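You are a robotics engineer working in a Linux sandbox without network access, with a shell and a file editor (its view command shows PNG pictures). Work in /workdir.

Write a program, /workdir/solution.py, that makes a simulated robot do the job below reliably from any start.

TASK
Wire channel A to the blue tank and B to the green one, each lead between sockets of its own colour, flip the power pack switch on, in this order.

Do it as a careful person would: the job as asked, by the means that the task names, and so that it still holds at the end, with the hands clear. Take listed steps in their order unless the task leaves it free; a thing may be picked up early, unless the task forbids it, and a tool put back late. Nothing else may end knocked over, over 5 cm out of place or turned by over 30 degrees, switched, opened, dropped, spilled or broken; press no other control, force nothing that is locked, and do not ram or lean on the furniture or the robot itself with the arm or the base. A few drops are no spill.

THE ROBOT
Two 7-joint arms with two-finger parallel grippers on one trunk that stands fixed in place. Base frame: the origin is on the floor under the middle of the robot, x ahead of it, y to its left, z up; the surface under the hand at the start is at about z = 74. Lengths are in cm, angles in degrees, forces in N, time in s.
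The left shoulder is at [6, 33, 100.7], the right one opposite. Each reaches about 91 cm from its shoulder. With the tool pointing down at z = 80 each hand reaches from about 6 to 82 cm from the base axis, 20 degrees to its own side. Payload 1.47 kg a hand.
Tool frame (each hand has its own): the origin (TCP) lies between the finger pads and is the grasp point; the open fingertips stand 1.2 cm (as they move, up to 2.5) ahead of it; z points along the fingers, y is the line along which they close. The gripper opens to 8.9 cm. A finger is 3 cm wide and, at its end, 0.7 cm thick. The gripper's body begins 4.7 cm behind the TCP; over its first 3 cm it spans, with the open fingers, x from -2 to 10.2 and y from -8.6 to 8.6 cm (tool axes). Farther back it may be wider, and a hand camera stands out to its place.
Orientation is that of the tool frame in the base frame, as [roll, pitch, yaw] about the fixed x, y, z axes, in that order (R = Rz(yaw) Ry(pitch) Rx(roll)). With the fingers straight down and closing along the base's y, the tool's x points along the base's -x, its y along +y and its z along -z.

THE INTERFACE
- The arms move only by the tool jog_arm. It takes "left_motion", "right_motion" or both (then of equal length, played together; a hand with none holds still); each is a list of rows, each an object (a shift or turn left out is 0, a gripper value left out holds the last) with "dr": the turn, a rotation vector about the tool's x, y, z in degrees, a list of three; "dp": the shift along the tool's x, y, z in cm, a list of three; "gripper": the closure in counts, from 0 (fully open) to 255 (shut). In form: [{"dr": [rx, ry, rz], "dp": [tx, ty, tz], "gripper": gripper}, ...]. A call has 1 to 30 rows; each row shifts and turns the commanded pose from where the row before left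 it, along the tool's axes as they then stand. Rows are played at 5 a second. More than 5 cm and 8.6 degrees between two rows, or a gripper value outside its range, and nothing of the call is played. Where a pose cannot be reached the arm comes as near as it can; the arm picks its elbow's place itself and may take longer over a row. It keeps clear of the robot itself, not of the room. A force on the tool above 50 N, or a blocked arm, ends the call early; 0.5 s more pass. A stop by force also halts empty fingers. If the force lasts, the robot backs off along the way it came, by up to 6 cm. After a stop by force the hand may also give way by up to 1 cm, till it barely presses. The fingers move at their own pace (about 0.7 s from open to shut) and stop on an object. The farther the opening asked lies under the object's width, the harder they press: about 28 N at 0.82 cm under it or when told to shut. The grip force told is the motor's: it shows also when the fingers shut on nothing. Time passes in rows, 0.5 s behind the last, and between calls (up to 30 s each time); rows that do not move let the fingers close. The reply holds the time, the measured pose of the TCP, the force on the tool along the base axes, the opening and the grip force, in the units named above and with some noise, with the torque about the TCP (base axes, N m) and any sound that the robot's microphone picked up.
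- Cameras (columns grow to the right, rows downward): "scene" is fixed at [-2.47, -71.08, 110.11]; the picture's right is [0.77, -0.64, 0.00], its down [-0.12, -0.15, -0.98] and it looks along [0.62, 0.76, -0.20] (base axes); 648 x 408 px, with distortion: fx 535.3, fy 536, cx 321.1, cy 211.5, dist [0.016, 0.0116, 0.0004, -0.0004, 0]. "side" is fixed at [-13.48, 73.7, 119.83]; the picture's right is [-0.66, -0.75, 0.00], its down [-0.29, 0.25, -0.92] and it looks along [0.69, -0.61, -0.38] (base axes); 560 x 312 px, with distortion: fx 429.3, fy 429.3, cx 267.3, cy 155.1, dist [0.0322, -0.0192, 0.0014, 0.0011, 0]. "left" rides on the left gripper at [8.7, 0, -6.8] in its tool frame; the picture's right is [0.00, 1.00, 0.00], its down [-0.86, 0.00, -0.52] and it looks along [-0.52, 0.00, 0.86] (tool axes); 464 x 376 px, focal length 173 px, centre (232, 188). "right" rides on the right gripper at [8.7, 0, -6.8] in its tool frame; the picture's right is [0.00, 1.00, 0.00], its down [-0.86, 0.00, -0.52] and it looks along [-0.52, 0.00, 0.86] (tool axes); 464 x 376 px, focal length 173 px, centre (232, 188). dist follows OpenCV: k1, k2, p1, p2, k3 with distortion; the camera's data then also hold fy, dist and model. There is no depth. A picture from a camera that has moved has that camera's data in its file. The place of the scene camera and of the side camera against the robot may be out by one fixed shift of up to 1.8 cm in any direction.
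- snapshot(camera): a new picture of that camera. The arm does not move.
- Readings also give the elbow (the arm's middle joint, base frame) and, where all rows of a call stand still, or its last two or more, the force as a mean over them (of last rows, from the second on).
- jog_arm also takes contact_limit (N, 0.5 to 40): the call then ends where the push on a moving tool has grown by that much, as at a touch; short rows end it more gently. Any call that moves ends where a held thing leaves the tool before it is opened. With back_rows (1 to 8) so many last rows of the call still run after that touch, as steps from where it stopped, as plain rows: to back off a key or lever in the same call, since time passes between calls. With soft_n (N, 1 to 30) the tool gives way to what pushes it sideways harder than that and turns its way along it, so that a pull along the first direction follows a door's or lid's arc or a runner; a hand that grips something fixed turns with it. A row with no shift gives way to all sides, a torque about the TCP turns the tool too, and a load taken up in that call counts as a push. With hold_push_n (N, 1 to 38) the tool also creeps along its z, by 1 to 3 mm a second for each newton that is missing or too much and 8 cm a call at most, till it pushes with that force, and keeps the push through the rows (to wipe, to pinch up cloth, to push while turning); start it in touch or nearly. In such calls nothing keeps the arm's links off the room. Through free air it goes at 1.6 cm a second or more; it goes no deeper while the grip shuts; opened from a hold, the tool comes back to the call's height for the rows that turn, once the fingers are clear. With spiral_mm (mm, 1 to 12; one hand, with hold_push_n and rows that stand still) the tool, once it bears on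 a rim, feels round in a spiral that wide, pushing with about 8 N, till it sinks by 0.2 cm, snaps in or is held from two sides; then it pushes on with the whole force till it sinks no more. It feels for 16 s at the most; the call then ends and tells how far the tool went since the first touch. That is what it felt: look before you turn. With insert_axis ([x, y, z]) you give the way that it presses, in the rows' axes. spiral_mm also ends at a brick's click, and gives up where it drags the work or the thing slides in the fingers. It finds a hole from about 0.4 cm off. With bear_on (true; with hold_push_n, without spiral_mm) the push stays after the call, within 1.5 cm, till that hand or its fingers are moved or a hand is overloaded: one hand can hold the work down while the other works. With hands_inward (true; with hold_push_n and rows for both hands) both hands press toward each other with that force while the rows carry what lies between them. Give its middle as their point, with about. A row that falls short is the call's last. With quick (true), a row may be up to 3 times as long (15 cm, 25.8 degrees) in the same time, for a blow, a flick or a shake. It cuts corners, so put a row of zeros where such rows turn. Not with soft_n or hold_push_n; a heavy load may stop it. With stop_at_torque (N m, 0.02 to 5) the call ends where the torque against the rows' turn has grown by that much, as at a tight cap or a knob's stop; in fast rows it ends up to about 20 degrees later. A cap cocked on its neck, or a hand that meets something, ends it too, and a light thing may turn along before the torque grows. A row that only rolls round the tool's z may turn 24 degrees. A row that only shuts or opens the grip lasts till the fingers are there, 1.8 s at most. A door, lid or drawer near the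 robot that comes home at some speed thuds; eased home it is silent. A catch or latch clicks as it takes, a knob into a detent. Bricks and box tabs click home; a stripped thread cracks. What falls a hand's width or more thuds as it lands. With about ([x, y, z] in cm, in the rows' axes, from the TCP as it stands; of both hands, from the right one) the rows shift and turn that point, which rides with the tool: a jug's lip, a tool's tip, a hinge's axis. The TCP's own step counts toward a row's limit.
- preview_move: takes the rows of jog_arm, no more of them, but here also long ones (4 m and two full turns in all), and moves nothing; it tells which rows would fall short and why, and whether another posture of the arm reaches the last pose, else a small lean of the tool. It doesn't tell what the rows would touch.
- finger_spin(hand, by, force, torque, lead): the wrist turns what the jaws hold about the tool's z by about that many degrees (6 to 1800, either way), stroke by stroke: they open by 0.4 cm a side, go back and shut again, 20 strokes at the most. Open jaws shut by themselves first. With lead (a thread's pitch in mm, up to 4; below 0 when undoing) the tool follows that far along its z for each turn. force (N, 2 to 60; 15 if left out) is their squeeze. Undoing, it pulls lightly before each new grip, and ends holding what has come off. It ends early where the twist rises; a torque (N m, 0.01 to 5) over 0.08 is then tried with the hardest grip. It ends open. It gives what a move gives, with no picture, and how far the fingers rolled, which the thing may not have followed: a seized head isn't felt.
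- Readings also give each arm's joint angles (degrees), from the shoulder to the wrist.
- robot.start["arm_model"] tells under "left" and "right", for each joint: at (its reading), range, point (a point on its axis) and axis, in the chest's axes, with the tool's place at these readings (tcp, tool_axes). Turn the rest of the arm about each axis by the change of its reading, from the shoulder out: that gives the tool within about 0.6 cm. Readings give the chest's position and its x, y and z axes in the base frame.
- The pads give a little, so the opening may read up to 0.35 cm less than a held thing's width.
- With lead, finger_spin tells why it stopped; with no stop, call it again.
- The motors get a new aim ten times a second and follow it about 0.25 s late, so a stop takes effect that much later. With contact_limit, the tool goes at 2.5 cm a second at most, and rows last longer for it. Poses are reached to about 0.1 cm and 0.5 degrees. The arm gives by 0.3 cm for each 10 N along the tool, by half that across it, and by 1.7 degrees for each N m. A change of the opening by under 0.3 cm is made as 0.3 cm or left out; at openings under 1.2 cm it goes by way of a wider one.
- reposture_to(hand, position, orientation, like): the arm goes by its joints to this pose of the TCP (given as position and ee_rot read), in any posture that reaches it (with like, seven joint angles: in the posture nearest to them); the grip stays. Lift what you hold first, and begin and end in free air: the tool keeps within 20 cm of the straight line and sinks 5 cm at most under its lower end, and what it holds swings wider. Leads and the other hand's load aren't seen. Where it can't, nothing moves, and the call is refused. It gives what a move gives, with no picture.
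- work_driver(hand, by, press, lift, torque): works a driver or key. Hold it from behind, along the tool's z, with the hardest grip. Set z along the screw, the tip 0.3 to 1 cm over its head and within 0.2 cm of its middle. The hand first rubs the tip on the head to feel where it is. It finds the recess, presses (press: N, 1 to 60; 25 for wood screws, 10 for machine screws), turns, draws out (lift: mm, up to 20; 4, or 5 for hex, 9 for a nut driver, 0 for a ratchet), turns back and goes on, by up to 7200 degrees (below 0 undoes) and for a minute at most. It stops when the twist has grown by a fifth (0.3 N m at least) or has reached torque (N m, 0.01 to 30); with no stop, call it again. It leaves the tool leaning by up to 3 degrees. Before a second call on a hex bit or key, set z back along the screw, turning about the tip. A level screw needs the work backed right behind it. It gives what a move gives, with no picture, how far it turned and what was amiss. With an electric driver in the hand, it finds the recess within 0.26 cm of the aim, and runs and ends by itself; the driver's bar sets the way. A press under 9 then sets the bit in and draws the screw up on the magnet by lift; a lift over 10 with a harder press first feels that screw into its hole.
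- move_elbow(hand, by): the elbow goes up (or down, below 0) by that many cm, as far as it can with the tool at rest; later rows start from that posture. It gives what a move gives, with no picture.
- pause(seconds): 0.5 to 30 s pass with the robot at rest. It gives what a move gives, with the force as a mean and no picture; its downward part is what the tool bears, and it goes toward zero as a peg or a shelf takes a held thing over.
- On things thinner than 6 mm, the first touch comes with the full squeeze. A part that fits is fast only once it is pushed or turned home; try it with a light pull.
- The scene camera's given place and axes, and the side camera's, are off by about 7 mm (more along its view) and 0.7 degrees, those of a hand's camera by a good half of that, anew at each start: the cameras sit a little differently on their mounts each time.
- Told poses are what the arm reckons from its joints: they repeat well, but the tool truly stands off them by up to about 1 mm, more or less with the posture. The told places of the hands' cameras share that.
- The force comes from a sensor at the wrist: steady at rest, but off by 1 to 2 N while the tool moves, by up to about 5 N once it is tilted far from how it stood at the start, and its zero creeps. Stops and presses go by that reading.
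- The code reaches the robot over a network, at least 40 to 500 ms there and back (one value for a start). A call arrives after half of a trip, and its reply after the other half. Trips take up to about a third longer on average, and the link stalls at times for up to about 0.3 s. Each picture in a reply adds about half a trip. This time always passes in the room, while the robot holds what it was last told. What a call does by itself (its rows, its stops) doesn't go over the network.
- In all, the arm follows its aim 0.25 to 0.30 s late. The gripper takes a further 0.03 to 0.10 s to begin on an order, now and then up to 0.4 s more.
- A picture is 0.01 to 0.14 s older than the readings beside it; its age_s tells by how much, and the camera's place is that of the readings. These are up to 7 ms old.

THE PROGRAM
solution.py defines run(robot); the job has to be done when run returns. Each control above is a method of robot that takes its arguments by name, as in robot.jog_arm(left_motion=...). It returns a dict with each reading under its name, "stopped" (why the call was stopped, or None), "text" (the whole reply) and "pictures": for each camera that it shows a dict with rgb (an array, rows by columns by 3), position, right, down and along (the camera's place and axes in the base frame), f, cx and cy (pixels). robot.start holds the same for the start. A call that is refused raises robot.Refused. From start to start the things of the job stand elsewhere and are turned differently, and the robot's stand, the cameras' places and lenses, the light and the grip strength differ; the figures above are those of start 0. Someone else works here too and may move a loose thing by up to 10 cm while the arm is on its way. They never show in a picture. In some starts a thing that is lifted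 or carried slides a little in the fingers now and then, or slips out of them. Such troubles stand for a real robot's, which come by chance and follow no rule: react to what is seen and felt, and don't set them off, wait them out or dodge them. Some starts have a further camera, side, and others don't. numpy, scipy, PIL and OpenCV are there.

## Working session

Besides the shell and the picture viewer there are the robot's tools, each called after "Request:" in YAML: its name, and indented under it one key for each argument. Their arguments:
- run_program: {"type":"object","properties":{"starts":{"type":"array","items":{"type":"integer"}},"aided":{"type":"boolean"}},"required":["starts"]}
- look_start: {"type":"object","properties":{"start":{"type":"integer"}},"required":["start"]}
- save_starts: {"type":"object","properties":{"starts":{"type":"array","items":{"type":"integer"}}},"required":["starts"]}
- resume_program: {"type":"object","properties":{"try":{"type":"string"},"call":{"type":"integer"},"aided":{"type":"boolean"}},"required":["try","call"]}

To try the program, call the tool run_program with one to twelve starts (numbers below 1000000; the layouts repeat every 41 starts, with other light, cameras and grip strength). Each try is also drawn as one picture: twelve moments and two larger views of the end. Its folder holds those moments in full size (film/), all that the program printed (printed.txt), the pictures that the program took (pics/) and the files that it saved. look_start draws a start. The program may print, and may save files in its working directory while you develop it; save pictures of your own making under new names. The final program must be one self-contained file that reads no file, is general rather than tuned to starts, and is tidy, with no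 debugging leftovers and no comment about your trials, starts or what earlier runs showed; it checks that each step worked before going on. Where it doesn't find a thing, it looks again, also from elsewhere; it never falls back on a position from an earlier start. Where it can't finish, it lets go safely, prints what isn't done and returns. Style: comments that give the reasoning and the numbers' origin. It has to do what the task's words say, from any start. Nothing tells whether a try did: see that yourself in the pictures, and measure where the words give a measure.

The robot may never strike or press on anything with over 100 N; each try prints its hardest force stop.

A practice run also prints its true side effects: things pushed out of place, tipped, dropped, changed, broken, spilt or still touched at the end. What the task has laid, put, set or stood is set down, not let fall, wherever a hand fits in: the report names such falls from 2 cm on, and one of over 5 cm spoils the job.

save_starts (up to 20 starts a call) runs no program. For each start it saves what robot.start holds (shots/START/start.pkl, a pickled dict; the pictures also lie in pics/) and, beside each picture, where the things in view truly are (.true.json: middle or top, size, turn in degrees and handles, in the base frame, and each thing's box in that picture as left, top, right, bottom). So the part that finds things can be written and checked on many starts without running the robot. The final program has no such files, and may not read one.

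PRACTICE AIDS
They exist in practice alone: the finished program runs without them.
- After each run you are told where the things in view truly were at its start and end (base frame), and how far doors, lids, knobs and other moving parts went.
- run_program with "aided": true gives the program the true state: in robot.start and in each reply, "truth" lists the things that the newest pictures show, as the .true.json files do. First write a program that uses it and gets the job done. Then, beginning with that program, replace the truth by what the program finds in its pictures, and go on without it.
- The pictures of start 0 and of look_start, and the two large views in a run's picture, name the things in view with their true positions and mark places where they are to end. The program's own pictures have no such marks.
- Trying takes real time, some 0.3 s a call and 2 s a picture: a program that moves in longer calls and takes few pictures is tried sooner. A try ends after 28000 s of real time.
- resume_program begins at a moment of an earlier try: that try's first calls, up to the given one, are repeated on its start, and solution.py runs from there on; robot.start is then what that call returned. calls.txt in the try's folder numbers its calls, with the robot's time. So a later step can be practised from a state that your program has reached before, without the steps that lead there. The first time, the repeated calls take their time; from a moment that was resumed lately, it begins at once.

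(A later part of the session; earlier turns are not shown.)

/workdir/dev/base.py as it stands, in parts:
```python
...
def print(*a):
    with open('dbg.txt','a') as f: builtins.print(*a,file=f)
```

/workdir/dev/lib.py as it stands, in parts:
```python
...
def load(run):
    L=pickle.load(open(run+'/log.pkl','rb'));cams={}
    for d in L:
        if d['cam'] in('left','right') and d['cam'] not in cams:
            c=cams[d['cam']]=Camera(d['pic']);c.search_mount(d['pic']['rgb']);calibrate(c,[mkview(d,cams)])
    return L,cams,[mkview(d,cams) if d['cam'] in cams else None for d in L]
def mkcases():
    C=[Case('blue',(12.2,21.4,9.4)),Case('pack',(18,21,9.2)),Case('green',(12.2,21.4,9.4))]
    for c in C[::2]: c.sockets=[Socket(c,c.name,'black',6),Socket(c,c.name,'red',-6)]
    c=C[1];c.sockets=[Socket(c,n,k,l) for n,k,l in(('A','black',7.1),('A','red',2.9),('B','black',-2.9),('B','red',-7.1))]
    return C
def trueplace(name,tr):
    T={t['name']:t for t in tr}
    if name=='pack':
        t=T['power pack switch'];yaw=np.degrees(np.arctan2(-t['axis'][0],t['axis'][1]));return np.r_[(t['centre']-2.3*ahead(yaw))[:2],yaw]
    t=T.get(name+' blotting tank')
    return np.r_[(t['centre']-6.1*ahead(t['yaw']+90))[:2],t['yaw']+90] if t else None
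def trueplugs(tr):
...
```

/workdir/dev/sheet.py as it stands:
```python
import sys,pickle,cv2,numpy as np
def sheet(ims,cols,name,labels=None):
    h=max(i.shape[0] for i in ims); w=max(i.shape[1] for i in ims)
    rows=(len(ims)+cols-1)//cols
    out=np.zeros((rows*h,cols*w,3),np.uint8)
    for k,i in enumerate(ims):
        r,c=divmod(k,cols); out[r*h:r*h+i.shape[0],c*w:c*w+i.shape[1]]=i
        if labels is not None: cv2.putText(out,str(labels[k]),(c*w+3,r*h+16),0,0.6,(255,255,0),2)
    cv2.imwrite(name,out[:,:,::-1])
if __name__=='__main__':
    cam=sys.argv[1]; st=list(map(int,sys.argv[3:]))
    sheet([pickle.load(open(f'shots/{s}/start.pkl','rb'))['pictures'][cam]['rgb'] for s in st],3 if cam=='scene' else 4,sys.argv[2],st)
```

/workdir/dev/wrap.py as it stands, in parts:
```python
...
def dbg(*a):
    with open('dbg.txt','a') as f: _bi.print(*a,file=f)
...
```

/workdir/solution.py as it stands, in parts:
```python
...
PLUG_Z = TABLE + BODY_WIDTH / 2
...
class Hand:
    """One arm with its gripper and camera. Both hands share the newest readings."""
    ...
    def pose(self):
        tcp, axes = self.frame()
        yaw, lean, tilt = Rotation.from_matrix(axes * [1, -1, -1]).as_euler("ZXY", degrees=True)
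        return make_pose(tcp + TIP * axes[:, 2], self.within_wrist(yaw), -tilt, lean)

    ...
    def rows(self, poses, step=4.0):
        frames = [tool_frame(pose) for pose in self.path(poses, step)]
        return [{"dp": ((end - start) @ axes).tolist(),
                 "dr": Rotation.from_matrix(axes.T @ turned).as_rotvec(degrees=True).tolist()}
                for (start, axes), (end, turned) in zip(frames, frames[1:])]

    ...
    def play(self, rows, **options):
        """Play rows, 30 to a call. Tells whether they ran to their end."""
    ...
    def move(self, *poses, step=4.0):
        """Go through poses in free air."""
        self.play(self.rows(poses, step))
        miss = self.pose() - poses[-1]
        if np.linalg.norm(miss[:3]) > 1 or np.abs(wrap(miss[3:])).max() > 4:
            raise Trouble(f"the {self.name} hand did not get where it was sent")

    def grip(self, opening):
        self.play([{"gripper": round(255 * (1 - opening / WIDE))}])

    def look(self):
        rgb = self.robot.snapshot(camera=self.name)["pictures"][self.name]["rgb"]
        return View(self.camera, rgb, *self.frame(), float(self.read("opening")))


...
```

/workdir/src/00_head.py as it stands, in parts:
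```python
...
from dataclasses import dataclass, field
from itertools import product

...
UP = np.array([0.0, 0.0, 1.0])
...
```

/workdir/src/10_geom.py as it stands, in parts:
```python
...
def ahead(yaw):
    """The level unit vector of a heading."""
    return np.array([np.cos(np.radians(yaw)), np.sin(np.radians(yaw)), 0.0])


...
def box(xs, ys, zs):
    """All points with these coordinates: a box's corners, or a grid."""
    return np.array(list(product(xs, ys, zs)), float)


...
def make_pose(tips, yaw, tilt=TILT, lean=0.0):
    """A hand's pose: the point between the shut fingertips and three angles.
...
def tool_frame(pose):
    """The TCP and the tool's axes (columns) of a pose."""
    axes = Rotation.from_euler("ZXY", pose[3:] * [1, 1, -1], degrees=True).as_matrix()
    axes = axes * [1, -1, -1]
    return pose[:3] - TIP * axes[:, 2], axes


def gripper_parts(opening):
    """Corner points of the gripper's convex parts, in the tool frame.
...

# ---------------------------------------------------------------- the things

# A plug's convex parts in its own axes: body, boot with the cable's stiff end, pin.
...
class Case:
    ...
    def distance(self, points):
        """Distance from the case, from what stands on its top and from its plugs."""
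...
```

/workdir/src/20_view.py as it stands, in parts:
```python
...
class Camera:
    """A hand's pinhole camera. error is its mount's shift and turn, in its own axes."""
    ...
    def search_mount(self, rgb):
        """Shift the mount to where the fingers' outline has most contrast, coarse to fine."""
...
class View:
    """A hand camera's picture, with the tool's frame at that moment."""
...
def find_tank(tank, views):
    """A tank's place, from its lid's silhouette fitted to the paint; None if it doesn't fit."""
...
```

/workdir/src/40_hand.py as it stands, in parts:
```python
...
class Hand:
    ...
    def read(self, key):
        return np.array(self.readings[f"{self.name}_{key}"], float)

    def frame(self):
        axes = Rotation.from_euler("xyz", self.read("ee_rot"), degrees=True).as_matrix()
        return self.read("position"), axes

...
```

```bash
cd /workdir && python - <<'EOF'
s=open('/workdir/src/10_geom.py').read()
s=s.replace('''# ---------------------------------------------------------------- the things
''','''@cache
def hand_points(opening):
    """Points all over the gripper, its camera and the box on its back, in the tool frame."""
    parts = gripper_parts(opening) + [box((7.2, 11.4), (-2.1, 2.1), (-9.9, -5.7)),
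                                      box((-7, 4), (-3, 3), (-18, -10))]
    mixes = np.linspace(0, 0.5, 4)[:, None, None, None]
    points = [(mixes * part + (1 - mixes) * part[:, None]).reshape(-1, 3) for part in parts]
    return np.unique((np.concatenate(points) * 4).round(), axis=0) / 4


# ---------------------------------------------------------------- the things
''')
open('/workdir/src/10_geom.py','w').write(s)
s=open('/workdir/src/00_head.py').read()
s=s.replace('from itertools','from functools import cache\nfrom itertools')
open('/workdir/src/00_head.py','w').write(s)
EOF
python --version; cat > dev/t.py <<'EOF'
from lib import *
print(len(hand_points(2.6)))
for s in range(20):
    st=pickle.load(open(f'shots/{s}/start.pkl','rb'));tr=list({json.dumps(t['centre'])+t['name']:t for f in glob.glob(f'shots/{s}/pics/*.true.json') for t in json.load(open(f))['things']}.values())
    V=[View(Camera(st['pictures'][h]),st['pictures'][h]['rgb'],np.array(st[h+'_position']),Rotation.from_euler('xyz',st[h+'_ee_rot'],degrees=True).as_matrix(),8.88) for h in('left','right')]
    for v in V:v.camera.search_mount(v.rgb)
    C=mkcases()
    for c in C:
        c.place=trueplace(c.name,tr)
        if c.place is None:c.place=find_tank(c,V)
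    if any(c.place is None for c in C):print(s,'case missing')
    C=[c for c in C if c.place is not None]
    for p in trueplugs(tr):
        def cl(tilt,lean,dy=0):
            tcp,ax=tool_frame(make_pose(p.centre-.25*ahead(p.yaw)-.2*UP,p.yaw+dy,tilt,lean));P=tcp+hand_points(2.6)@ax.T
            return min(c.distance(P).min() for c in C)
        if cl(10,0)<0.8: print(s,p.colour,p.centre[:2],round(p.yaw),'d %.1f'%min(c.distance(p.centre) for c in C),'tilt',np.array([cl(t,0) for t in(10,20,30)]),'lean',np.array([max(cl(t,l*k) for k in(1,-1) for t in(0,10,20)) for l in(5,10,15,20)]),'yaw',np.array([max(cl(t,0,l*k) for k in(1,-1) for t in(10,20)) for l in(15,30)]))
EOF
python dev/t.py
```

```text
Python 3.13.15
4302
0 black [54.09 14.25] -88 d 5.8 tilt [0. 0. 0.] lean [0.06 0.67 1.32 2.  ] yaw [0. 0.]
1 black [50.05 12.12] -115 d 5.4 tilt [0.   0.3  1.24] lean [0.6  0.92 1.35 1.94] yaw [1.86 2.99]
3 red [43.49 -9.53] 72 d 5.8 tilt [0.67 1.66 1.91] lean [1.78 1.98 2.3  2.78] yaw [2.66 2.13]
5 red [57.12 -0.44] 77 d 5.2 tilt [0.23 1.2  2.03] lean [1.28 1.42 1.66 2.07] yaw [2.31 1.94]
7 black [51.71 -4.25] -92 d 4.8 tilt [0. 0. 0.] lean [0.   0.   0.24 0.93] yaw [0. 0.]
9 case missing
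11 red [50.43  8.66] 79 d 5.0 tilt [0. 0. 0.] lean [0.   0.46 1.09 1.75] yaw [0.18 1.38]
12 red [ 57.69 -18.15] 88 d 4.8 tilt [0. 0. 0.] lean [0.   0.   0.61 1.3 ] yaw [0.1  1.44]
13 black [58.36  6.21] -117 d 7.1 tilt [0.2 0.  0. ] lean [1.22 1.79 2.39 3.02] yaw [0.5  0.96]
14 red [ 55.75 -10.12] 116 d 6.9 tilt [0.15 0.   0.  ] lean [1.63 1.88 2.29 2.83] yaw [0.21 1.06]
16 black [50.9  -0.25] -90 d 4.4 tilt [0. 0. 0.] lean [0.  0.  0.  0.6] yaw [0. 0.]
18 red [60.26  2.85] 83 d 3.9 tilt [0. 0. 0.] lean [0.  0.  0.  0.2] yaw [0. 0.]
```

```bash
cd /workdir && cat > dev/e7.py <<'EOF'
def run(robot):
    R=dict(robot.start);H={n:Hand(robot,R,n) for n in('left','right')}
    tr=robot.start['truth'];sw=[t for t in tr if 'switch' in t['name']][0];a=np.degrees(np.arctan2(-sw['axis'][0],sw['axis'][1]));n=ahead(a)
    for hn,xy,mode in(('right',[60.26,2.85],0),('left',[50.9,-.25],1),('left',[51.71,-4.25],2)):
        if any('plug' in t['name'] and np.linalg.norm(np.array(t['centre'][:2])-xy)<.6 for t in tr):break
    h=H[hn];o=H['left' if hn=='right' else 'right'];c=np.r_[xy,PLUG_Z]
    for k in H.values():k.look()
    def tell():
        h.look();dbg('   ',[(t['centre'],t.get('tilt'),t.get('now')) for t in SPY.log[-1]['truth']+robot.snapshot(camera='scene')['truth'] if ('plug' in t['name'] and np.linalg.norm(t['centre']-c)<9) or 'switch' in t['name']])
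    o.move(make_pose([36,42*o.side,100],-90*o.side))
    if mode==0:
        h.grip(0);p=make_pose(c+UP*.6,a+180,0)
        h.move(p+[0,0,13,0,0,0],p+[0,0,1,0,0,0]);tell()
        h.play(h.rows([p-[0,0,.5,0,0,0]],.15),contact_limit=3);tell()
        h.play(h.rows([h.pose()-np.r_[3*n,0,0,0]],.5),hold_push_n=4);tell()
    if mode==1:
        h.grip(0);p=make_pose(c+UP*(.6+1.5*np.sin(np.radians(20)))+1.3*n,a,20)
        h.move(p+[0,0,13,0,0,0],p+[0,0,1,0,0,0]);tell()
        h.play(h.rows([p-[0,0,.5,0,0,0]],.15),contact_limit=3);tell()
        h.play(h.rows([h.pose()-np.r_[3*n,0,0,0]],.5),hold_push_n=4);tell()
    if mode==2:
        h.grip(2.2);p=make_pose(np.r_[xy,74.12+1.85*np.sin(np.radians(20))],-92,0,20)
        h.move(p+[0,0,13,0,0,0],p+[0,0,2,0,0,0]);tell()
        h.play(h.rows([p],.3),contact_limit=5);tell();h.grip(0);tell()
        h.play(h.rows([h.pose()-np.r_[3*n-.3*UP,0,0,0]],.5));tell();h.grip(2.2)
    h.move(h.pose()+[0,0,14,0,0,0]);tell();h.grip(0)
    p=make_pose(np.array(sw['pivot'])+UP*(1.1+1.5*np.sin(np.radians(25)))+(1.2+1.36)*n,a,25)
    h.move(p+[0,0,4,0,0,0],p+[0,0,1,0,0,0]);tell()
    for i in range(14):
        h.play([{'dp':(h.frame()[1].T@[0,0,-.15]).tolist()}])
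        if h.read('contact_force')[2]>20:break
    h.move(p+[0,0,4,0,0,0],p+[-8,0,4,0,0,0]);tell()
EOF
cat src/[0-4]*.py dev/e7.py dev/wrap.py > solution.py
```

```text
(no output)
```

Request:
run_program:
  starts: [18,16,7]
  aided: true

```text
start 18: the program ran to its end; ended at 36 s after 37 calls; force stops 0; side effects: none; picture: runs/010_start18/film.png
truly, at the start (base frame, cm): red lead middle [44.4, 23.3, 74.2]; red plug middle [38.8, 8.4, 74.6], turned 80.0 degrees; red plug middle [43.7, 7.5, 74.6], turned 82.0 degrees; black lead middle [52.4, 28.0, 74.2]; black plug middle [48.0, 12.8, 74.6], turned 87.0 degrees; black plug middle [53.0, 12.2, 74.6], turned 81.0 degrees; black lead middle [53.1, -22.8, 74.4]; black plug middle [40.1, -11.1, 74.6], turned 141.0 degrees; black plug middle [46.5, -10.6, 74.6], turned -40.0 degrees; red lead middle [56.3, -12.1, 74.2]; red plug middle [55.4, 3.7, 74.6], turned 88.0 degrees; red plug middle [60.3, 3.2, 74.6], turned 77.0 degrees; power pack switch middle [66.3, -0.8, 83.4], turned to -12.0 degrees (shut -12.0, open 12.0)
truly, at the end (base frame, cm): red lead middle [44.4, 23.3, 74.2]; red plug middle [38.8, 8.4, 74.6], turned 80.0 degrees; red plug middle [43.7, 7.5, 74.6], turned 82.0 degrees; black lead middle [52.4, 28.0, 74.2]; black plug middle [48.0, 12.8, 74.6], turned 87.0 degrees; black plug middle [53.0, 12.2, 74.6], turned 81.0 degrees; black lead middle [53.1, -22.8, 74.4]; black plug middle [40.1, -11.1, 74.6], turned 137.0 degrees; black plug middle [46.5, -10.6, 74.6], turned -40.0 degrees; red lead middle [56.0, -12.1, 74.2]; red plug middle [55.3, 3.7, 74.6], turned 85.0 degrees; red plug middle [58.0, 3.4, 74.6], turned 102.0 degrees; power pack switch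 middle [66.4, -0.8, 83.4], turned to 12.0 degrees (shut -12.0, open 12.0); power pack middle [72.9, -1.0, 78.6], turned -92.0 degrees; blue blotting tank middle [72.8, 23.3, 79.3], turned -92.0 degrees; green blotting tank middle [70.3, -28.0, 79.3], turned -99.0 degrees
truly, parts that move: power pack switch turns from -12 (shut) to 12 (open) degrees: -12 at the start, -12 to 12 on the way, 12 at the end

start 16: the program ran to its end; ended at 35 s after 38 calls; force stops 0; side effects: none; picture: runs/010_start16/film.png
truly, at the start (base frame, cm): red lead middle [41.6, 12.9, 74.2]; red plug middle [36.5, -2.7, 74.6], turned 71.0 degrees; red plug middle [41.8, -2.5, 74.6], turned 87.0 degrees; black lead middle [48.6, 15.7, 74.3]; black plug middle [46.1, 0.7, 74.6], turned 46.0 degrees; black plug middle [50.9, -0.6, 74.6], turned 69.0 degrees; black lead middle [42.9, -37.7, 74.3]; black plug middle [35.1, -23.9, 74.6], turned -66.0 degrees; black plug middle [40.1, -22.0, 74.6], turned 128.0 degrees; red lead middle [41.6, -27.5, 74.3]; red plug middle [39.1, -12.2, 74.6], turned 32.0 degrees; red plug middle [42.4, -11.8, 74.6], turned 69.0 degrees; power pack switch middle [57.6, -4.5, 83.4], turned to -12.0 degrees (shut -12.0, open 12.0); blue blotting tank middle [56.7, 22.4, 79.3], turned -90.0 degrees; power pack middle [64.3, -4.5, 78.6], turned -89.0 degrees; green blotting tank middle [64.3, -29.3, 79.3], turned -77.0 degrees
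truly, at the end (base frame, cm): red lead middle [41.6, 12.9, 74.2]; red plug middle [36.5, -2.7, 74.6], turned 71.0 degrees; red plug middle [41.8, -2.5, 74.6], turned 83.0 degrees; black lead middle [48.5, 15.7, 74.3]; black plug middle [46.1, 0.7, 74.6], turned 48.0 degrees; black plug middle [50.0, -0.6, 74.6], turned 57.0 degrees; black lead middle [42.9, -37.7, 74.3]; black plug middle [35.1, -23.9, 74.6], turned -66.0 degrees; black plug middle [40.1, -22.0, 74.6], turned 128.0 degrees; red lead middle [41.6, -27.5, 74.3]; red plug middle [39.1, -12.2, 74.6], turned 32.0 degrees; red plug middle [42.4, -11.8, 74.6], turned 69.0 degrees; power pack switch middle [57.7, -4.5, 83.4], turned to 12.0 degrees (shut -12.0, open 12.0); power pack middle [64.3, -4.5, 78.6], turned -89.0 degrees; blue blotting tank middle [56.7, 22.4, 79.3], turned -90.0 degrees; green blotting tank middle [64.3, -29.3, 79.3], turned -77.0 degrees
truly, parts that move: power pack switch turns from -12 (shut) to 12 (open) degrees: -12 at the start, -12 to 12 on the way, 12 at the end

start 7: the program ran to its end; ended at 44 s after 41 calls; force stops 0; side effects: none; picture: runs/010_start7/film.png
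truly, at the start (base frame, cm): red lead middle [39.9, 13.8, 74.2]; red plug middle [32.3, -0.2, 74.6], turned 72.0 degrees; red plug middle [37.0, -1.8, 74.6], turned 74.0 degrees; black lead middle [49.8, 11.2, 74.2]; black plug middle [46.7, -4.4, 74.6], turned 91.0 degrees; black plug middle [51.7, -4.6, 74.6], turned 85.0 degrees; black lead middle [36.2, -34.2, 74.2]; black plug middle [33.0, -18.4, 74.6], turned 117.0 degrees; black plug middle [38.3, -18.9, 74.6], turned 93.0 degrees; red lead middle [45.0, -29.6, 74.2]; red plug middle [42.7, -14.2, 74.6], turned 103.0 degrees; red plug middle [47.7, -13.8, 74.6], turned 87.0 degrees; power pack switch middle [58.8, -5.7, 83.4], turned to -12.0 degrees (shut -12.0, open 12.0)
truly, at the end (base frame, cm): red lead middle [39.9, 13.8, 74.2]; red plug middle [32.3, -0.2, 74.6], turned 72.0 degrees; red plug middle [37.0, -1.8, 74.6], turned 74.0 degrees; black lead middle [49.0, 11.0, 74.2]; black plug middle [45.2, -4.3, 74.6], turned 77.0 degrees; black plug middle [48.7, -4.7, 74.6], turned 83.0 degrees; black lead middle [36.2, -34.2, 74.2]; black plug middle [33.0, -18.4, 74.6], turned 117.0 degrees; black plug middle [38.3, -18.9, 74.6], turned 93.0 degrees; red lead middle [45.0, -29.6, 74.2]; red plug middle [42.7, -14.2, 74.6], turned 103.0 degrees; red plug middle [47.7, -13.8, 74.6], turned 87.0 degrees; power pack switch middle [58.9, -5.7, 83.4], turned to 12.0 degrees (shut -12.0, open 12.0); power pack middle [65.5, -5.5, 78.6], turned -89.0 degrees; blue blotting tank middle [57.7, 20.2, 79.3], turned -85.0 degrees; green blotting tank middle [63.9, -31.0, 79.3], turned -116.0 degrees
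truly, parts that move: power pack switch turns from -12 (shut) to 12 (open) degrees: -12 at the start, -12 to 12 on the way, 12 at the end
```

```bash
cd /workdir && for s in 18 16 7; do grep -v SNAP runs/010_start$s/dbg.txt | sed 's/_run_code//;s/_run_module_as_main//' | cut -c1-210 | head -$([ $s = 18 ] && echo 40 || echo 15); echo; done
```

```text
#3 t4/3 jog l move [35.96, 42.48, 102.45] [-180.0, -10.1, -90.1] F [0.0, -0.1, 0.1] op 8.89 [ 16 -35 -31 134  -8  79 -99]  
#4 t5/4 jog r grip [34.59, -18.34, 118.11] [180.0, 0.0, 180.0] F [0.0, -0.1, 0.0] op 0.0 [  67  -30  -26  106  -13  102 -138]  
#5 t9/7 jog r move [60.29, 2.87, 78.76] [180.0, 0.0, 177.6] F [0.0, 0.0, 0.0] op 0.0 [  52   51  -28   77   25   58 -158]  
    [([55.4, 3.7, 74.6], 90, None), ([60.3, 3.2, 74.6], 90, None), ([66.3, -0.8, 83.4], None, -12.0), ([55.4, 3.7, 74.6], 90, None), ([60.3, 3.2, 74.6], 90, None), ([66.3, -0.8, 83.4], None, -12.0)]
#8 t12/11 jog r  [60.31, 2.83, 77.63] [180.0, -0.1, 177.6] F [-0.3, -0.2, 0.1] op 0.0 [  52   52  -27   77   25   57 -158] stopped in row 11 (right hand): the force on the tool changed by as much as was asked; 
    [([55.4, 3.7, 74.6], 90, None), ([60.3, 3.3, 74.6], 90, None), ([66.3, -0.8, 83.4], None, -12.0), ([55.4, 3.7, 74.6], 90, None), ([60.3, 3.3, 74.6], 90, None), ([66.3, -0.8, 83.4], None, -12.0)]
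#11 t14/17 jog r  [57.46, 2.98, 77.61] [179.9, 0.2, 177.5] F [2.4, -0.7, 4.5] op 0.0 [  56   47  -27   86   25   53 -157]  
    [([55.4, 3.7, 74.6], 90, None), ([58.1, 3.4, 74.6], 90, None), ([66.3, -0.8, 83.4], None, -12.0), ([55.4, 3.7, 74.6], 90, None), ([58.1, 3.4, 74.6], 90, None), ([66.3, -0.8, 83.4], None, -12.0)]
#14 t15/19 jog r move [57.32, 2.94, 91.27] [180.0, 0.1, 178.0] F [0.3, -0.2, -0.5] op 0.0 [  57   37  -31   79   19   69 -154]  
    [([55.3, 3.7, 74.6], 90, None), ([58.0, 3.4, 74.6], 90, None), ([66.3, -0.8, 83.4], None, -12.0), ([55.3, 3.7, 74.6], 90, None), ([58.0, 3.4, 74.6], 90, None), ([66.3, -0.8, 83.4], None, -12.0)]
#17 t16/21 jog r grip [57.34, 2.98, 91.28] [180.0, 0.1, 178.0] F [0.2, -0.1, 0.2] op 0.0 [  57   37  -31   79   19   69 -154]  
#18 t23/25 jog r move [67.74, -0.79, 88.23] [179.9, -24.8, -2.6] F [0.5, -0.5, -1.5] op 0.0 [ 75  56 -63  87  48  45   8]  
    [([55.3, 3.7, 74.6], 90, None), ([58.0, 3.4, 74.6], 90, None), ([66.3, -0.8, 83.4], None, -12.0), ([55.3, 3.7, 74.6], 90, None), ([58.0, 3.4, 74.6], 90, None), ([66.3, -0.8, 83.4], None, -12.0)]
#21 t24/27 jog r  [67.71, -0.8, 87.96] [179.9, -24.7, -2.5] F [0.7, -0.4, -1.4] op 0.0 [ 75  56 -62  87  48  45   8]  
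#22 t24/28 jog r  [67.74, -0.8, 87.86] [179.9, -24.7, -2.5] F [0.7, -0.6, -1.5] op 0.0 [ 75  56 -62  87  48  45   8]  
#23 t25/28 jog r  [67.7, -0.82, 87.73] [179.9, -24.7, -2.5] F [0.7, -0.6, -1.4] op 0.0 [ 75  56 -62  87  48  44   8]  
#24 t26/29 jog r  [67.73, -0.85, 87.53] [179.9, -24.7, -2.5] F [0.6, -0.4, -1.2] op 0.0 [ 75  57 -62  87  48  44   8]  
#25 t27/30 jog r  [67.73, -0.84, 87.43] [179.9, -24.7, -2.5] F [0.4, -0.6, -1.5] op 0.0 [ 74  57 -62  87  48  44   8]  
#26 t28/30 jog r  [67.74, -0.84, 87.19] [179.9, -24.7, -2.5] F [0.4, -0.3, -1.5] op 0.0 [ 74  57 -62  87  49  44   8]  
#27 t28/31 jog r  [67.73, -0.86, 87.11] [179.9, -24.7, -2.5] F [0.4, -0.4, -1.6] op 0.0 [ 74  57 -62  87  49  44   8]  
#28 t29/32 jog r  [67.72, -0.84, 86.96] [179.9, -24.7, -2.5] F [0.4, -0.6, -1.5] op 0.0 [ 74  57 -62  87  49  44   8]  
#29 t30/33 jog r  [67.74, -0.82, 86.94] [179.9, -24.8, -2.6] F [0.0, -0.6, 1.1] op 0.0 [ 74  57 -61  87  49  44   8]  
#30 t31/34 jog r  [67.75, -0.82, 86.93] [179.9, -24.8, -2.6] F [-1.1, -0.9, 2.6] op 0.0 [ 74  57 -61  87  49  44   8]  
#31 t32/35 jog r  [67.79, -0.83, 86.88] [179.9, -24.9, -2.6] F [-0.5, -0.9, 2.9] op 0.0 [ 74  57 -61  87  49  43   8]  
#32 t33/36 jog r  [67.8, -0.79, 86.48] [-180.0, -24.9, -2.6] F [2.0, 0.3, 0.8] op 0.0 [ 74  57 -61  87  49  43   8]  click
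#33 t33/37 jog r  [67.8, -0.8, 86.48] [-180.0, -24.9, -2.6] F [-0.6, -0.8, 3.7] op 0.0 [ 74  57 -61  87  49  43   8]  
#34 t34/38 jog r  [67.8, -0.8, 86.48] [-180.0, -25.0, -2.6] F [-0.9, -0.8, 4.8] op 0.0 [ 74  57 -61  87  49  43   8]  
#35 t36/40 jog r move [59.81, -0.94, 90.78] [-179.9, -25.0, -2.1] F [0.7, -0.4, -1.6] op 0.0 [ 93  47 -71 105  45  41   9]  
    [([55.3, 3.7, 74.6], 90, None), ([58.0, 3.4, 74.6], 90, None), ([66.4, -0.8, 83.4], None, 12.0), ([55.3, 3.7, 74.6], 90, None), ([58.0, 3.4, 74.6], 90, None), ([66.4, -0.8, 83.4], None, 12.0)]

#3 t4/3 jog r move [36.02, -42.38, 102.45] [-179.9, -10.0, 89.9] F [-0.1, 0.4, 0.0] op 8.88 [ 31 -42 -41 134 -17  81 -89]  
#4 t5/4 jog l grip [38.34, 7.95, 109.61] [-180.0, 0.0, 180.0] F [0.3, 0.0, -0.3] op 0.0 [  42  -13   -4  110   -1   84 -142]  
#5 t12/9 jog l move [51.34, -0.25, 82.01] [-179.9, -20.0, 0.7] F [0.3, 0.0, -0.3] op 0.0 [ 43  21  -5 120 -26  25  62]  
#6 t12/10 jog l move [51.39, -0.2, 79.08] [-179.9, -20.1, 0.8] F [0.0, 0.0, 0.3] op 0.0 [ 46  25  -8 121 -26  21  63]  
    [([46.1, 0.7, 74.6], 90, None), ([50.9, -0.6, 74.6], 90, None), ([57.6, -4.5, 83.4], None, -12.0), ([46.1, 0.7, 74.6], 90, None), ([50.9, -0.6, 74.6], 90, None), ([57.6, -4.5, 83.4], None, -12.0)]
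#9 t15/14 jog l  [51.33, -0.23, 78.0] [180.0, -20.1, 0.3] F [0.4, -0.1, 0.3] op 0.0 [ 46  27  -9 121 -27  19  64] stopped in row 10 (left hand): the force on the tool changed by as much as was asked; the comman
    [([46.1, 0.7, 74.6], 90, None), ([50.9, -0.6, 74.6], 90, None), ([57.6, -4.5, 83.4], None, -12.0), ([46.1, 0.7, 74.6], 90, None), ([50.9, -0.6, 74.6], 90, None), ([57.6, -4.5, 83.4], None, -12.0)]
#12 t17/20 jog l  [48.43, -0.24, 77.44] [-180.0, -20.1, 0.2] F [0.1, -0.2, 1.4] op 0.0 [ 50  25 -11 125 -30  17  68]  
    [([46.1, 0.7, 74.6], 90, None), ([49.9, -0.6, 74.8], 90, None), ([57.6, -4.5, 83.4], None, -12.0), ([46.1, 0.7, 74.6], 90, None), ([49.9, -0.6, 74.8], 90, None), ([57.6, -4.5, 83.4], None, -12.0)]
#15 t19/23 jog l move [48.51, -0.18, 91.35] [-179.9, -20.0, 0.2] F [0.3, 0.4, -0.1] op 0.0 [ 47   8  -6 122 -21  37  57]  
    [([46.1, 0.7, 74.6], 90, None), ([50.0, -0.6, 74.6], 90, None), ([57.6, -4.5, 83.4], None, -12.0), ([46.1, 0.7, 74.6], 90, None), ([50.0, -0.6, 74.6], 90, None), ([57.6, -4.5, 83.4], None, -12.0)]
#18 t20/24 jog l grip [48.54, -0.19, 91.4] [180.0, -20.1, 0.3] F [0.2, 0.1, -0.2] op 0.0 [ 47   8  -6 122 -21  37  57]  
#19 t22/26 jog l move [59.24, -4.5, 88.17] [179.9, -24.7, 0.6] F [0.4, 0.3, -0.2] op 0.0 [ 45  28  -7 101 -22  34  56]  
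    [([46.1, 0.7, 74.6], 90, None), ([50.0, -0.6, 74.6], 90, None), ([57.6, -4.5, 83.4], None, -12.0), ([46.1, 0.7, 74.6], 90, None), ([50.0, -0.6, 74.6], 90, None), ([57.6, -4.5, 83.4], None, -12.0)]
#22 t23/27 jog l  [59.24, -4.51, 87.97] [179.9, -24.7, 0.6] F [0.1, 0.1, 0.0] op 0.0 [ 45  28  -7 101 -22  34  56]  

#3 t4/4 jog r move [36.01, -42.48, 102.45] [-180.0, -10.1, 90.1] F [0.5, -0.4, -0.3] op 8.89 [ 32 -43 -42 134 -17  81 -89]  
#4 t6/5 jog l grip [36.5, 14.17, 118.54] [180.0, 0.0, -180.0] F [-0.1, -0.2, 0.2] op 2.15 [  62  -21  -22   99   -8  100 -140]  
#5 t10/8 jog l move [50.85, -4.29, 79.11] [-160.0, 0.0, -91.9] F [-0.1, 0.3, 0.0] op 2.15 [ 59  29 -18 116 -13  21 -36]  
    [([46.7, -4.4, 74.6], 90, None), ([51.7, -4.6, 74.6], 90, None), ([58.8, -5.7, 83.4], None, -12.0), ([46.7, -4.4, 74.6], 90, None), ([51.7, -4.6, 74.6], 90, None), ([58.8, -5.7, 83.4], None, -12.0)]
#8 t13/11 jog l  [50.84, -4.13, 77.03] [-160.1, 0.0, -91.9] F [0.1, -0.1, -0.2] op 2.15 [ 59  32 -18 116 -13  19 -36]  
    [([46.7, -4.4, 74.6], 90, None), ([51.7, -4.6, 74.6], 90, None), ([58.8, -5.7, 83.4], None, -12.0), ([46.7, -4.4, 74.6], 90, None), ([51.7, -4.6, 74.6], 90, None), ([58.8, -5.7, 83.4], None, -12.0)]
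#11 t15/13 jog l grip [50.86, -4.14, 77.07] [-160.1, 0.0, -91.9] F [0.1, 0.2, 0.1] op 1.33 [ 59  32 -18 116 -13  19 -36]  
    [([46.7, -4.4, 74.6], 90, None), ([51.6, -4.6, 74.6], 90, None), ([58.8, -5.7, 83.4], None, -12.0), ([46.7, -4.4, 74.6], 90, None), ([51.6, -4.6, 74.6], 90, None), ([58.8, -5.7, 83.4], None, -12.0)]
#14 t18/20 jog l  [47.85, -4.18, 77.39] [-160.0, 0.0, -91.9] F [-0.2, 0.0, 0.5] op 1.33 [ 63  29 -20 121 -15  18 -31]  
    [([45.8, -4.3, 74.6], 90, None), ([48.6, -4.6, 74.9], 90, None), ([58.8, -5.7, 83.4], None, -12.0), ([45.8, -4.3, 74.6], 90, None), ([48.6, -4.6, 74.9], 90, None), ([58.8, -5.7, 83.4], None, -12.0)]
#17 t20/24 jog l grip [47.87, -4.2, 77.39] [-160.1, 0.0, -91.9] F [-0.2, 0.4, 0.1] op 2.18 [ 63  29 -20 121 -15  18 -31]  
#18 t21/25 jog l move [47.77, -4.12, 91.4] [-160.1, 0.0, -91.9] F [0.0, 0.1, 0.1] op 2.18 [ 64  12 -19 118 -16  38 -35]  
    [([45.2, -4.3, 74.6], 90, None), ([48.7, -4.7, 74.6], 90, None), ([58.8, -5.7, 83.4], None, -12.0), ([45.2, -4.3, 74.6], 90, None), ([48.7, -4.7, 74.6], 90, None), ([58.8, -5.7, 83.4], None, -12.0)]
#21 t23/27 jog l grip [47.8, -4.13, 91.38] [-160.1, 0.0, -91.9] F [-0.2, 0.3, 0.1] op 0.0 [ 64  12 -19 118 -16  38 -35]  
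#22 t27/30 jog l move [60.38, -5.71, 88.15] [180.0, -25.1, 0.8] F [0.1, 0.2, 0.3] op 0.0 [ 69  36 -36  97   7  34  38]  
```

```bash
cd /workdir && for r in 005 006 007; do grep -v snap runs/${r}_start17/dbg.txt | cut -c1-150 | head -27; echo; done; grep -h "stopped in" runs/010_start18/dbg.txt | cut -c100-
```

```text
0 [ 0.14  0.02 -0.05] [-179.9, -9.8, 11.6] F [-0.29  0.06 -0.2 ] M [-0.01 -0.02  0.01] [] None
1 [ 0.27  0.   -0.03] [180.0, -9.8, 11.6] F [-0.17  0.14  0.  ] M [-0.03  0.02  0.01] [] None
     [('black plug', [45.5, 30.5, 78.8], 36.0), ('blue blotting tank', [55.8, 26.5, 79.3], -78.0)]
2 [ 0.42  0.01 -0.06] [180.0, -9.8, 11.6] F [-0.43 -0.11 -0.1 ] M [-0.01 -0.04  0.02] [] None
3 [ 0.59  0.04 -0.04] [-179.9, -9.8, 11.6] F [-0.25  0.26 -0.2 ] M [-0.05 -0.01  0.01] [] None
4 [ 0.73  0.03 -0.04] [-179.9, -9.8, 11.6] F [-0.2   0.04 -0.2 ] M [-0.02 -0.01  0.02] [] None
5 [ 0.86  0.   -0.02] [180.0, -9.8, 11.5] F [-0.35 -1.15  0.2 ] M [-0.05  0.05 -0.03] [] None
     [('black plug', [46.1, 30.6, 78.8], 43.0), ('blue blotting tank', [55.8, 26.5, 79.3], -78.0)]
6 [ 0.96 -0.02 -0.01] [180.0, -9.8, 11.6] F [-1.44 -1.02  0.8 ] M [-0.06  0.02 -0.03] [] None
7 [ 1.07 -0.01 -0.02] [-179.9, -9.6, 11.5] F [-4.8  -0.92  2.3 ] M [-0.02  0.   -0.01] [] None
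8 [ 1.12 -0.01 -0.01] [-179.9, -9.6, 11.5] F [-6.19 -0.73  2.6 ] M [-0.04 -0.02 -0.01] [] None
9 [ 1.34 -0.02  0.  ] [-179.9, -9.6, 11.5] F [-5.56 -0.66  2.5 ] M [-0.07  0.07 -0.02] [] None
     [('black plug', [46.5, 30.6, 78.8], 22.0), ('blue blotting tank', [55.8, 26.5, 79.3], -78.0)]
10 [ 1.45 -0.03 -0.03] [-179.9, -9.7, 11.6] F [-5.61 -0.44  4.  ] M [-0.03  0.03  0.  ] [] None
11 [ 1.61 -0.02  0.01] [-179.9, -9.5, 11.5] F [-7.24 -0.4   3.3 ] M [-0.1   0.03 -0.02] [] None
12 [ 1.66 -0.02  0.  ] [-179.9, -9.6, 11.5] F [-9.71 -0.49  6.3 ] M [-0.04  0.02  0.  ] [] None
13 [ 1.67 -0.02  0.  ] [-179.9, -9.6, 11.5] F [-10.79  -0.26   6.5 ] M [-0.06  0.01  0.  ] [] None
     [('black plug', [46.9, 30.7, 78.8], 17.0), ('blue blotting tank', [55.8, 26.5, 79.3], -78.0)]
14 [ 1.74 -0.    0.  ] [-179.8, -9.4, 11.5] F [-13.77  -0.34   7.6 ] M [-0.06  0.02  0.  ] [] None
15 [ 1.82 -0.01  0.  ] [-179.8, -9.3, 11.4] F [-15.95  -0.49   8.8 ] M [-0.04  0.06  0.  ] [] None
16 [ 1.87 -0.01 -0.01] [-179.8, -9.3, 11.5] F [-17.96   0.65  10.  ] M [-0.01  0.04  0.04] [] None
17 [ 2.08 -0.01  0.01] [-179.8, -9.3, 11.4] F [-15.73  -0.44   8.4 ] M [-0.05  0.01  0.01] [] None
     [('black plug', [47.3, 30.8, 78.8], 10.0), ('blue blotting tank', [55.8, 26.5, 79.3], -78.0)]
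19 [ 2.28 -0.01 -0.03] [-179.8, -9.1, 11.4] F [-20.44  -0.46  11.3 ] M [-0.02  0.06  0.06] [] None
20 [ 2.29 -0.03 -0.05] [-179.7, -9.0, 11.5] F [-21.29   0.84  11.3 ] M [-0.04  0.08  0.06] [] None
21 [ 2.3  -0.02 -0.07] [-179.7, -8.7, 11.5] F [-23.78   0.66  13.3 ] M [-0.03  0.19  0.09] [] None
     [('black plug', [47.4, 30.8, 78.8], -90.0), ('blue blotting tank', [55.8, 26.5, 79.3], -78.0)]

0 [ 0.14  0.03 -0.05] [179.9, -10.0, 8.8] F [ 0.18  0.48 -0.3 ] M [-0.09  0.03  0.  ] [] None
1 [ 0.27  0.02 -0.04] [179.9, -10.0, 8.8] F [-0.15  0.33 -0.4 ] M [-0.05 -0.02  0.01] [] None
     [('black plug', [52.6, 6.6, 78.7], -44.0), ('power pack', [65.6, 1.4, 78.6], -81.0)]
2 [ 0.41  0.04 -0.07] [179.9, -10.0, 8.8] F [-0.05  0.31 -0.3 ] M [-0.06 -0.    0.  ] [] None
3 [ 0.57  0.06 -0.06] [179.9, -10.0, 8.8] F [-0.38  0.16 -0.4 ] M [-0.05 -0.05  0.01] [] None
4 [0.74 0.02 0.02] [179.9, -10.1, 8.8] F [-1.85  1.1   1.7 ] M [ 0.02 -0.02  0.05] [] None
5 [0.87 0.03 0.07] [179.9, -10.0, 8.8] F [-0.86  0.34  0.8 ] M [-0.03  0.02  0.02] [] None
     [('black plug', [53.1, 6.7, 78.8], -68.0), ('power pack', [65.6, 1.4, 78.6], -81.0)]
6 [0.95 0.02 0.05] [179.9, -10.0, 8.8] F [-3.38  1.04  2.6 ] M [-0.01 -0.01  0.05] [] None
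7 [1.02 0.03 0.05] [179.9, -10.0, 8.8] F [-4.75  1.36  3.3 ] M [-0.02  0.03  0.05] [] None
8 [1.04 0.04 0.05] [180.0, -9.9, 8.7] F [-6.03  1.56  3.7 ] M [0.   0.03 0.07] [] None
9 [1.22 0.03 0.05] [179.9, -9.9, 8.7] F [-5.7  1.1  3.4] M [-0.02 -0.01  0.04] [] None
     [('black plug', [53.5, 6.8, 78.8], -51.0), ('power pack', [65.6, 1.4, 78.6], -81.0)]
10 [1.44 0.03 0.07] [179.9, -9.9, 8.7] F [-5.55  0.78  3.2 ] M [ 0.01 -0.01  0.05] [] None
11 [1.53 0.04 0.04] [179.9, -9.9, 8.7] F [-7.36  1.47  4.3 ] M [0.01 0.05 0.06] [] None
12 [1.55 0.04 0.05] [180.0, -9.8, 8.7] F [-8.83  1.8   4.6 ] M [0.02 0.02 0.08] [] None
13 [1.61 0.02 0.07] [-180.0, -9.7, 8.7] F [-11.05   2.46   5.4 ] M [0.02 0.07 0.09] [] None
     [('black plug', [53.9, 6.8, 78.8], -38.0), ('power pack', [65.6, 1.4, 78.6], -81.0)]
14 [1.66 0.01 0.08] [-179.9, -9.7, 8.8] F [-13.17   3.81   6.6 ] M [0.05 0.05 0.14] [] None
15 [1.72 0.   0.07] [-179.8, -9.6, 8.7] F [-15.62   4.3    7.9 ] M [0.07 0.09 0.16] [] None
16 [1.78 0.02 0.06] [-179.7, -9.5, 8.7] F [-18.26   4.92   8.9 ] M [0.04 0.05 0.17] [] None
17 [1.78 0.02 0.07] [-179.7, -9.4, 8.6] F [-19.06   4.94   9.5 ] M [0.07 0.09 0.17] [] None
     [('black plug', [54.0, 6.8, 78.8], -36.0), ('power pack', [65.6, 1.4, 78.6], -81.0)]
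19 [2.23 0.02 0.06] [-179.7, -9.5, 8.6] F [-18.95   5.03   9.5 ] M [0.05 0.08 0.17] [] None
20 [2.24 0.02 0.05] [-179.6, -9.3, 8.5] F [-21.29   5.6   10.2 ] M [0.08 0.16 0.19] [] None
21 [2.25 0.01 0.05] [-179.5, -9.2, 8.6] F [-23.35   7.24  11.3 ] M [0.08 0.2  0.19] [] None
     [('black plug', [54.4, 6.9, 78.8], -47.0), ('power pack', [65.6, 1.4, 78.6], -81.0)]

0 [ 0.53  0.07 -0.04] [180.0, -9.8, 11.7] F [-0.29  0.06 -0.1 ] None 
1 [ 0.95 -0.02 -0.01] [180.0, -9.8, 11.6] F [-1.68 -0.67  1.  ] None [([55.8, 26.5, 79.3], -78.0)]
2 [ 1.02 -0.02 -0.04] [-179.9, -9.7, 11.6] F [-3.52 -0.68  1.4 ] None 
3 [ 1.1  -0.01 -0.03] [-179.9, -9.6, 11.5] F [-5.05 -0.66  1.9 ] None [([55.8, 26.5, 79.3], -78.0)]
4 [ 1.12 -0.01 -0.01] [-179.9, -9.4, 11.5] F [-5.64 -0.54  0.9 ] None 
5 [ 1.29 -0.01  0.02] [-179.9, -9.4, 11.5] F [-5.76 -1.13  0.6 ] None [([55.8, 26.5, 79.3], -78.0)]
6 [ 1.46 -0.04  0.  ] [-179.8, -9.6, 11.6] F [-5.73 -0.52  0.7 ] None 
7 [ 1.58 -0.02  0.  ] [-179.8, -9.6, 11.6] F [-6.29  0.21  0.6 ] None [([55.8, 26.5, 79.3], -78.0)]
8 [ 1.61 -0.01  0.  ] [-179.8, -9.6, 11.5] F [-8.13 -0.73  1.5 ] None 
9 [ 1.66 -0.04 -0.01] [-179.7, -9.5, 11.6] F [-10.2    0.12   2.9 ] None [([55.8, 26.5, 79.3], -78.0)]
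10 [ 1.71 -0.04  0.01] [-179.7, -9.3, 11.6] F [-11.77  -0.05   2.2 ] None 
11 [ 1.77 -0.03  0.03] [-179.7, -9.1, 11.5] F [-14.35   0.29   3.4 ] None [([55.8, 26.5, 79.3], -78.0)]
12 [ 1.91 -0.03  0.03] [-179.6, -8.9, 11.5] F [-14.93   0.     2.3 ] None 
13 [2.01 0.03 0.05] [-179.6, -8.9, 11.5] F [-16.13   0.57   3.  ] None [([55.9, 26.5, 79.3], -78.0)]
14 [2.13 0.06 0.06] [-179.5, -8.8, 11.6] F [-15.21   1.09   1.4 ] None 
15 [2.28 0.09 0.02] [-179.5, -8.8, 11.6] F [-14.36   1.21   1.2 ] None [([56.0, 26.6, 79.3], -79.0)]
16 [2.41 0.14 0.03] [-179.5, -8.7, 11.5] F [-14.7    1.08   1.3 ] None 
17 [2.54 0.19 0.03] [-179.6, -8.8, 11.5] F [-14.62   0.96   0.9 ] None [([56.1, 26.6, 79.3], -79.0)]
18 [2.73 0.27 0.02] [-179.5, -8.7, 11.4] F [-13.42   2.75  -1.4 ] None 
19 [2.89 0.4  0.03] [-179.5, -8.8, 11.3] F [-11.27   3.72  -3.3 ] None [([56.4, 26.8, 79.3], -81.0)]
20 [3.22 0.44 0.02] [-179.5, -8.9, 11.2] F [-10.49   3.56  -0.7 ] None 
21 [3.24 0.45 0.02] [-179.5, -8.9, 11.1] F [-11.49   2.24  -1.6 ] None [([56.6, 26.8, 79.3], -81.0)]
22 [ 3.48  0.48 -0.04] [-179.5, -8.8, 11.0] F [-11.23   2.49  -0.9 ] None 
23 [ 3.48  0.48 -0.04] [-179.5, -8.8, 11.0] F [-13.27   2.     0.8 ] None [([56.8, 26.8, 79.3], -81.0)]
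24 [ 3.77  0.53 -0.05] [-179.5, -8.8, 10.8] F [-11.41   2.12  -0.8 ] None 
25 [ 3.77  0.53 -0.05] [-179.5, -8.8, 10.8] F [-13.29   2.42   0.7 ] None [([57.0, 26.9, 79.3], -82.0)]

2   52  -27   77   25   57 -158] stopped in row 11 (right hand): the force on the tool changed by as much as was asked; the commanded pose now lies on the row's line, as far along as the tool got 
```

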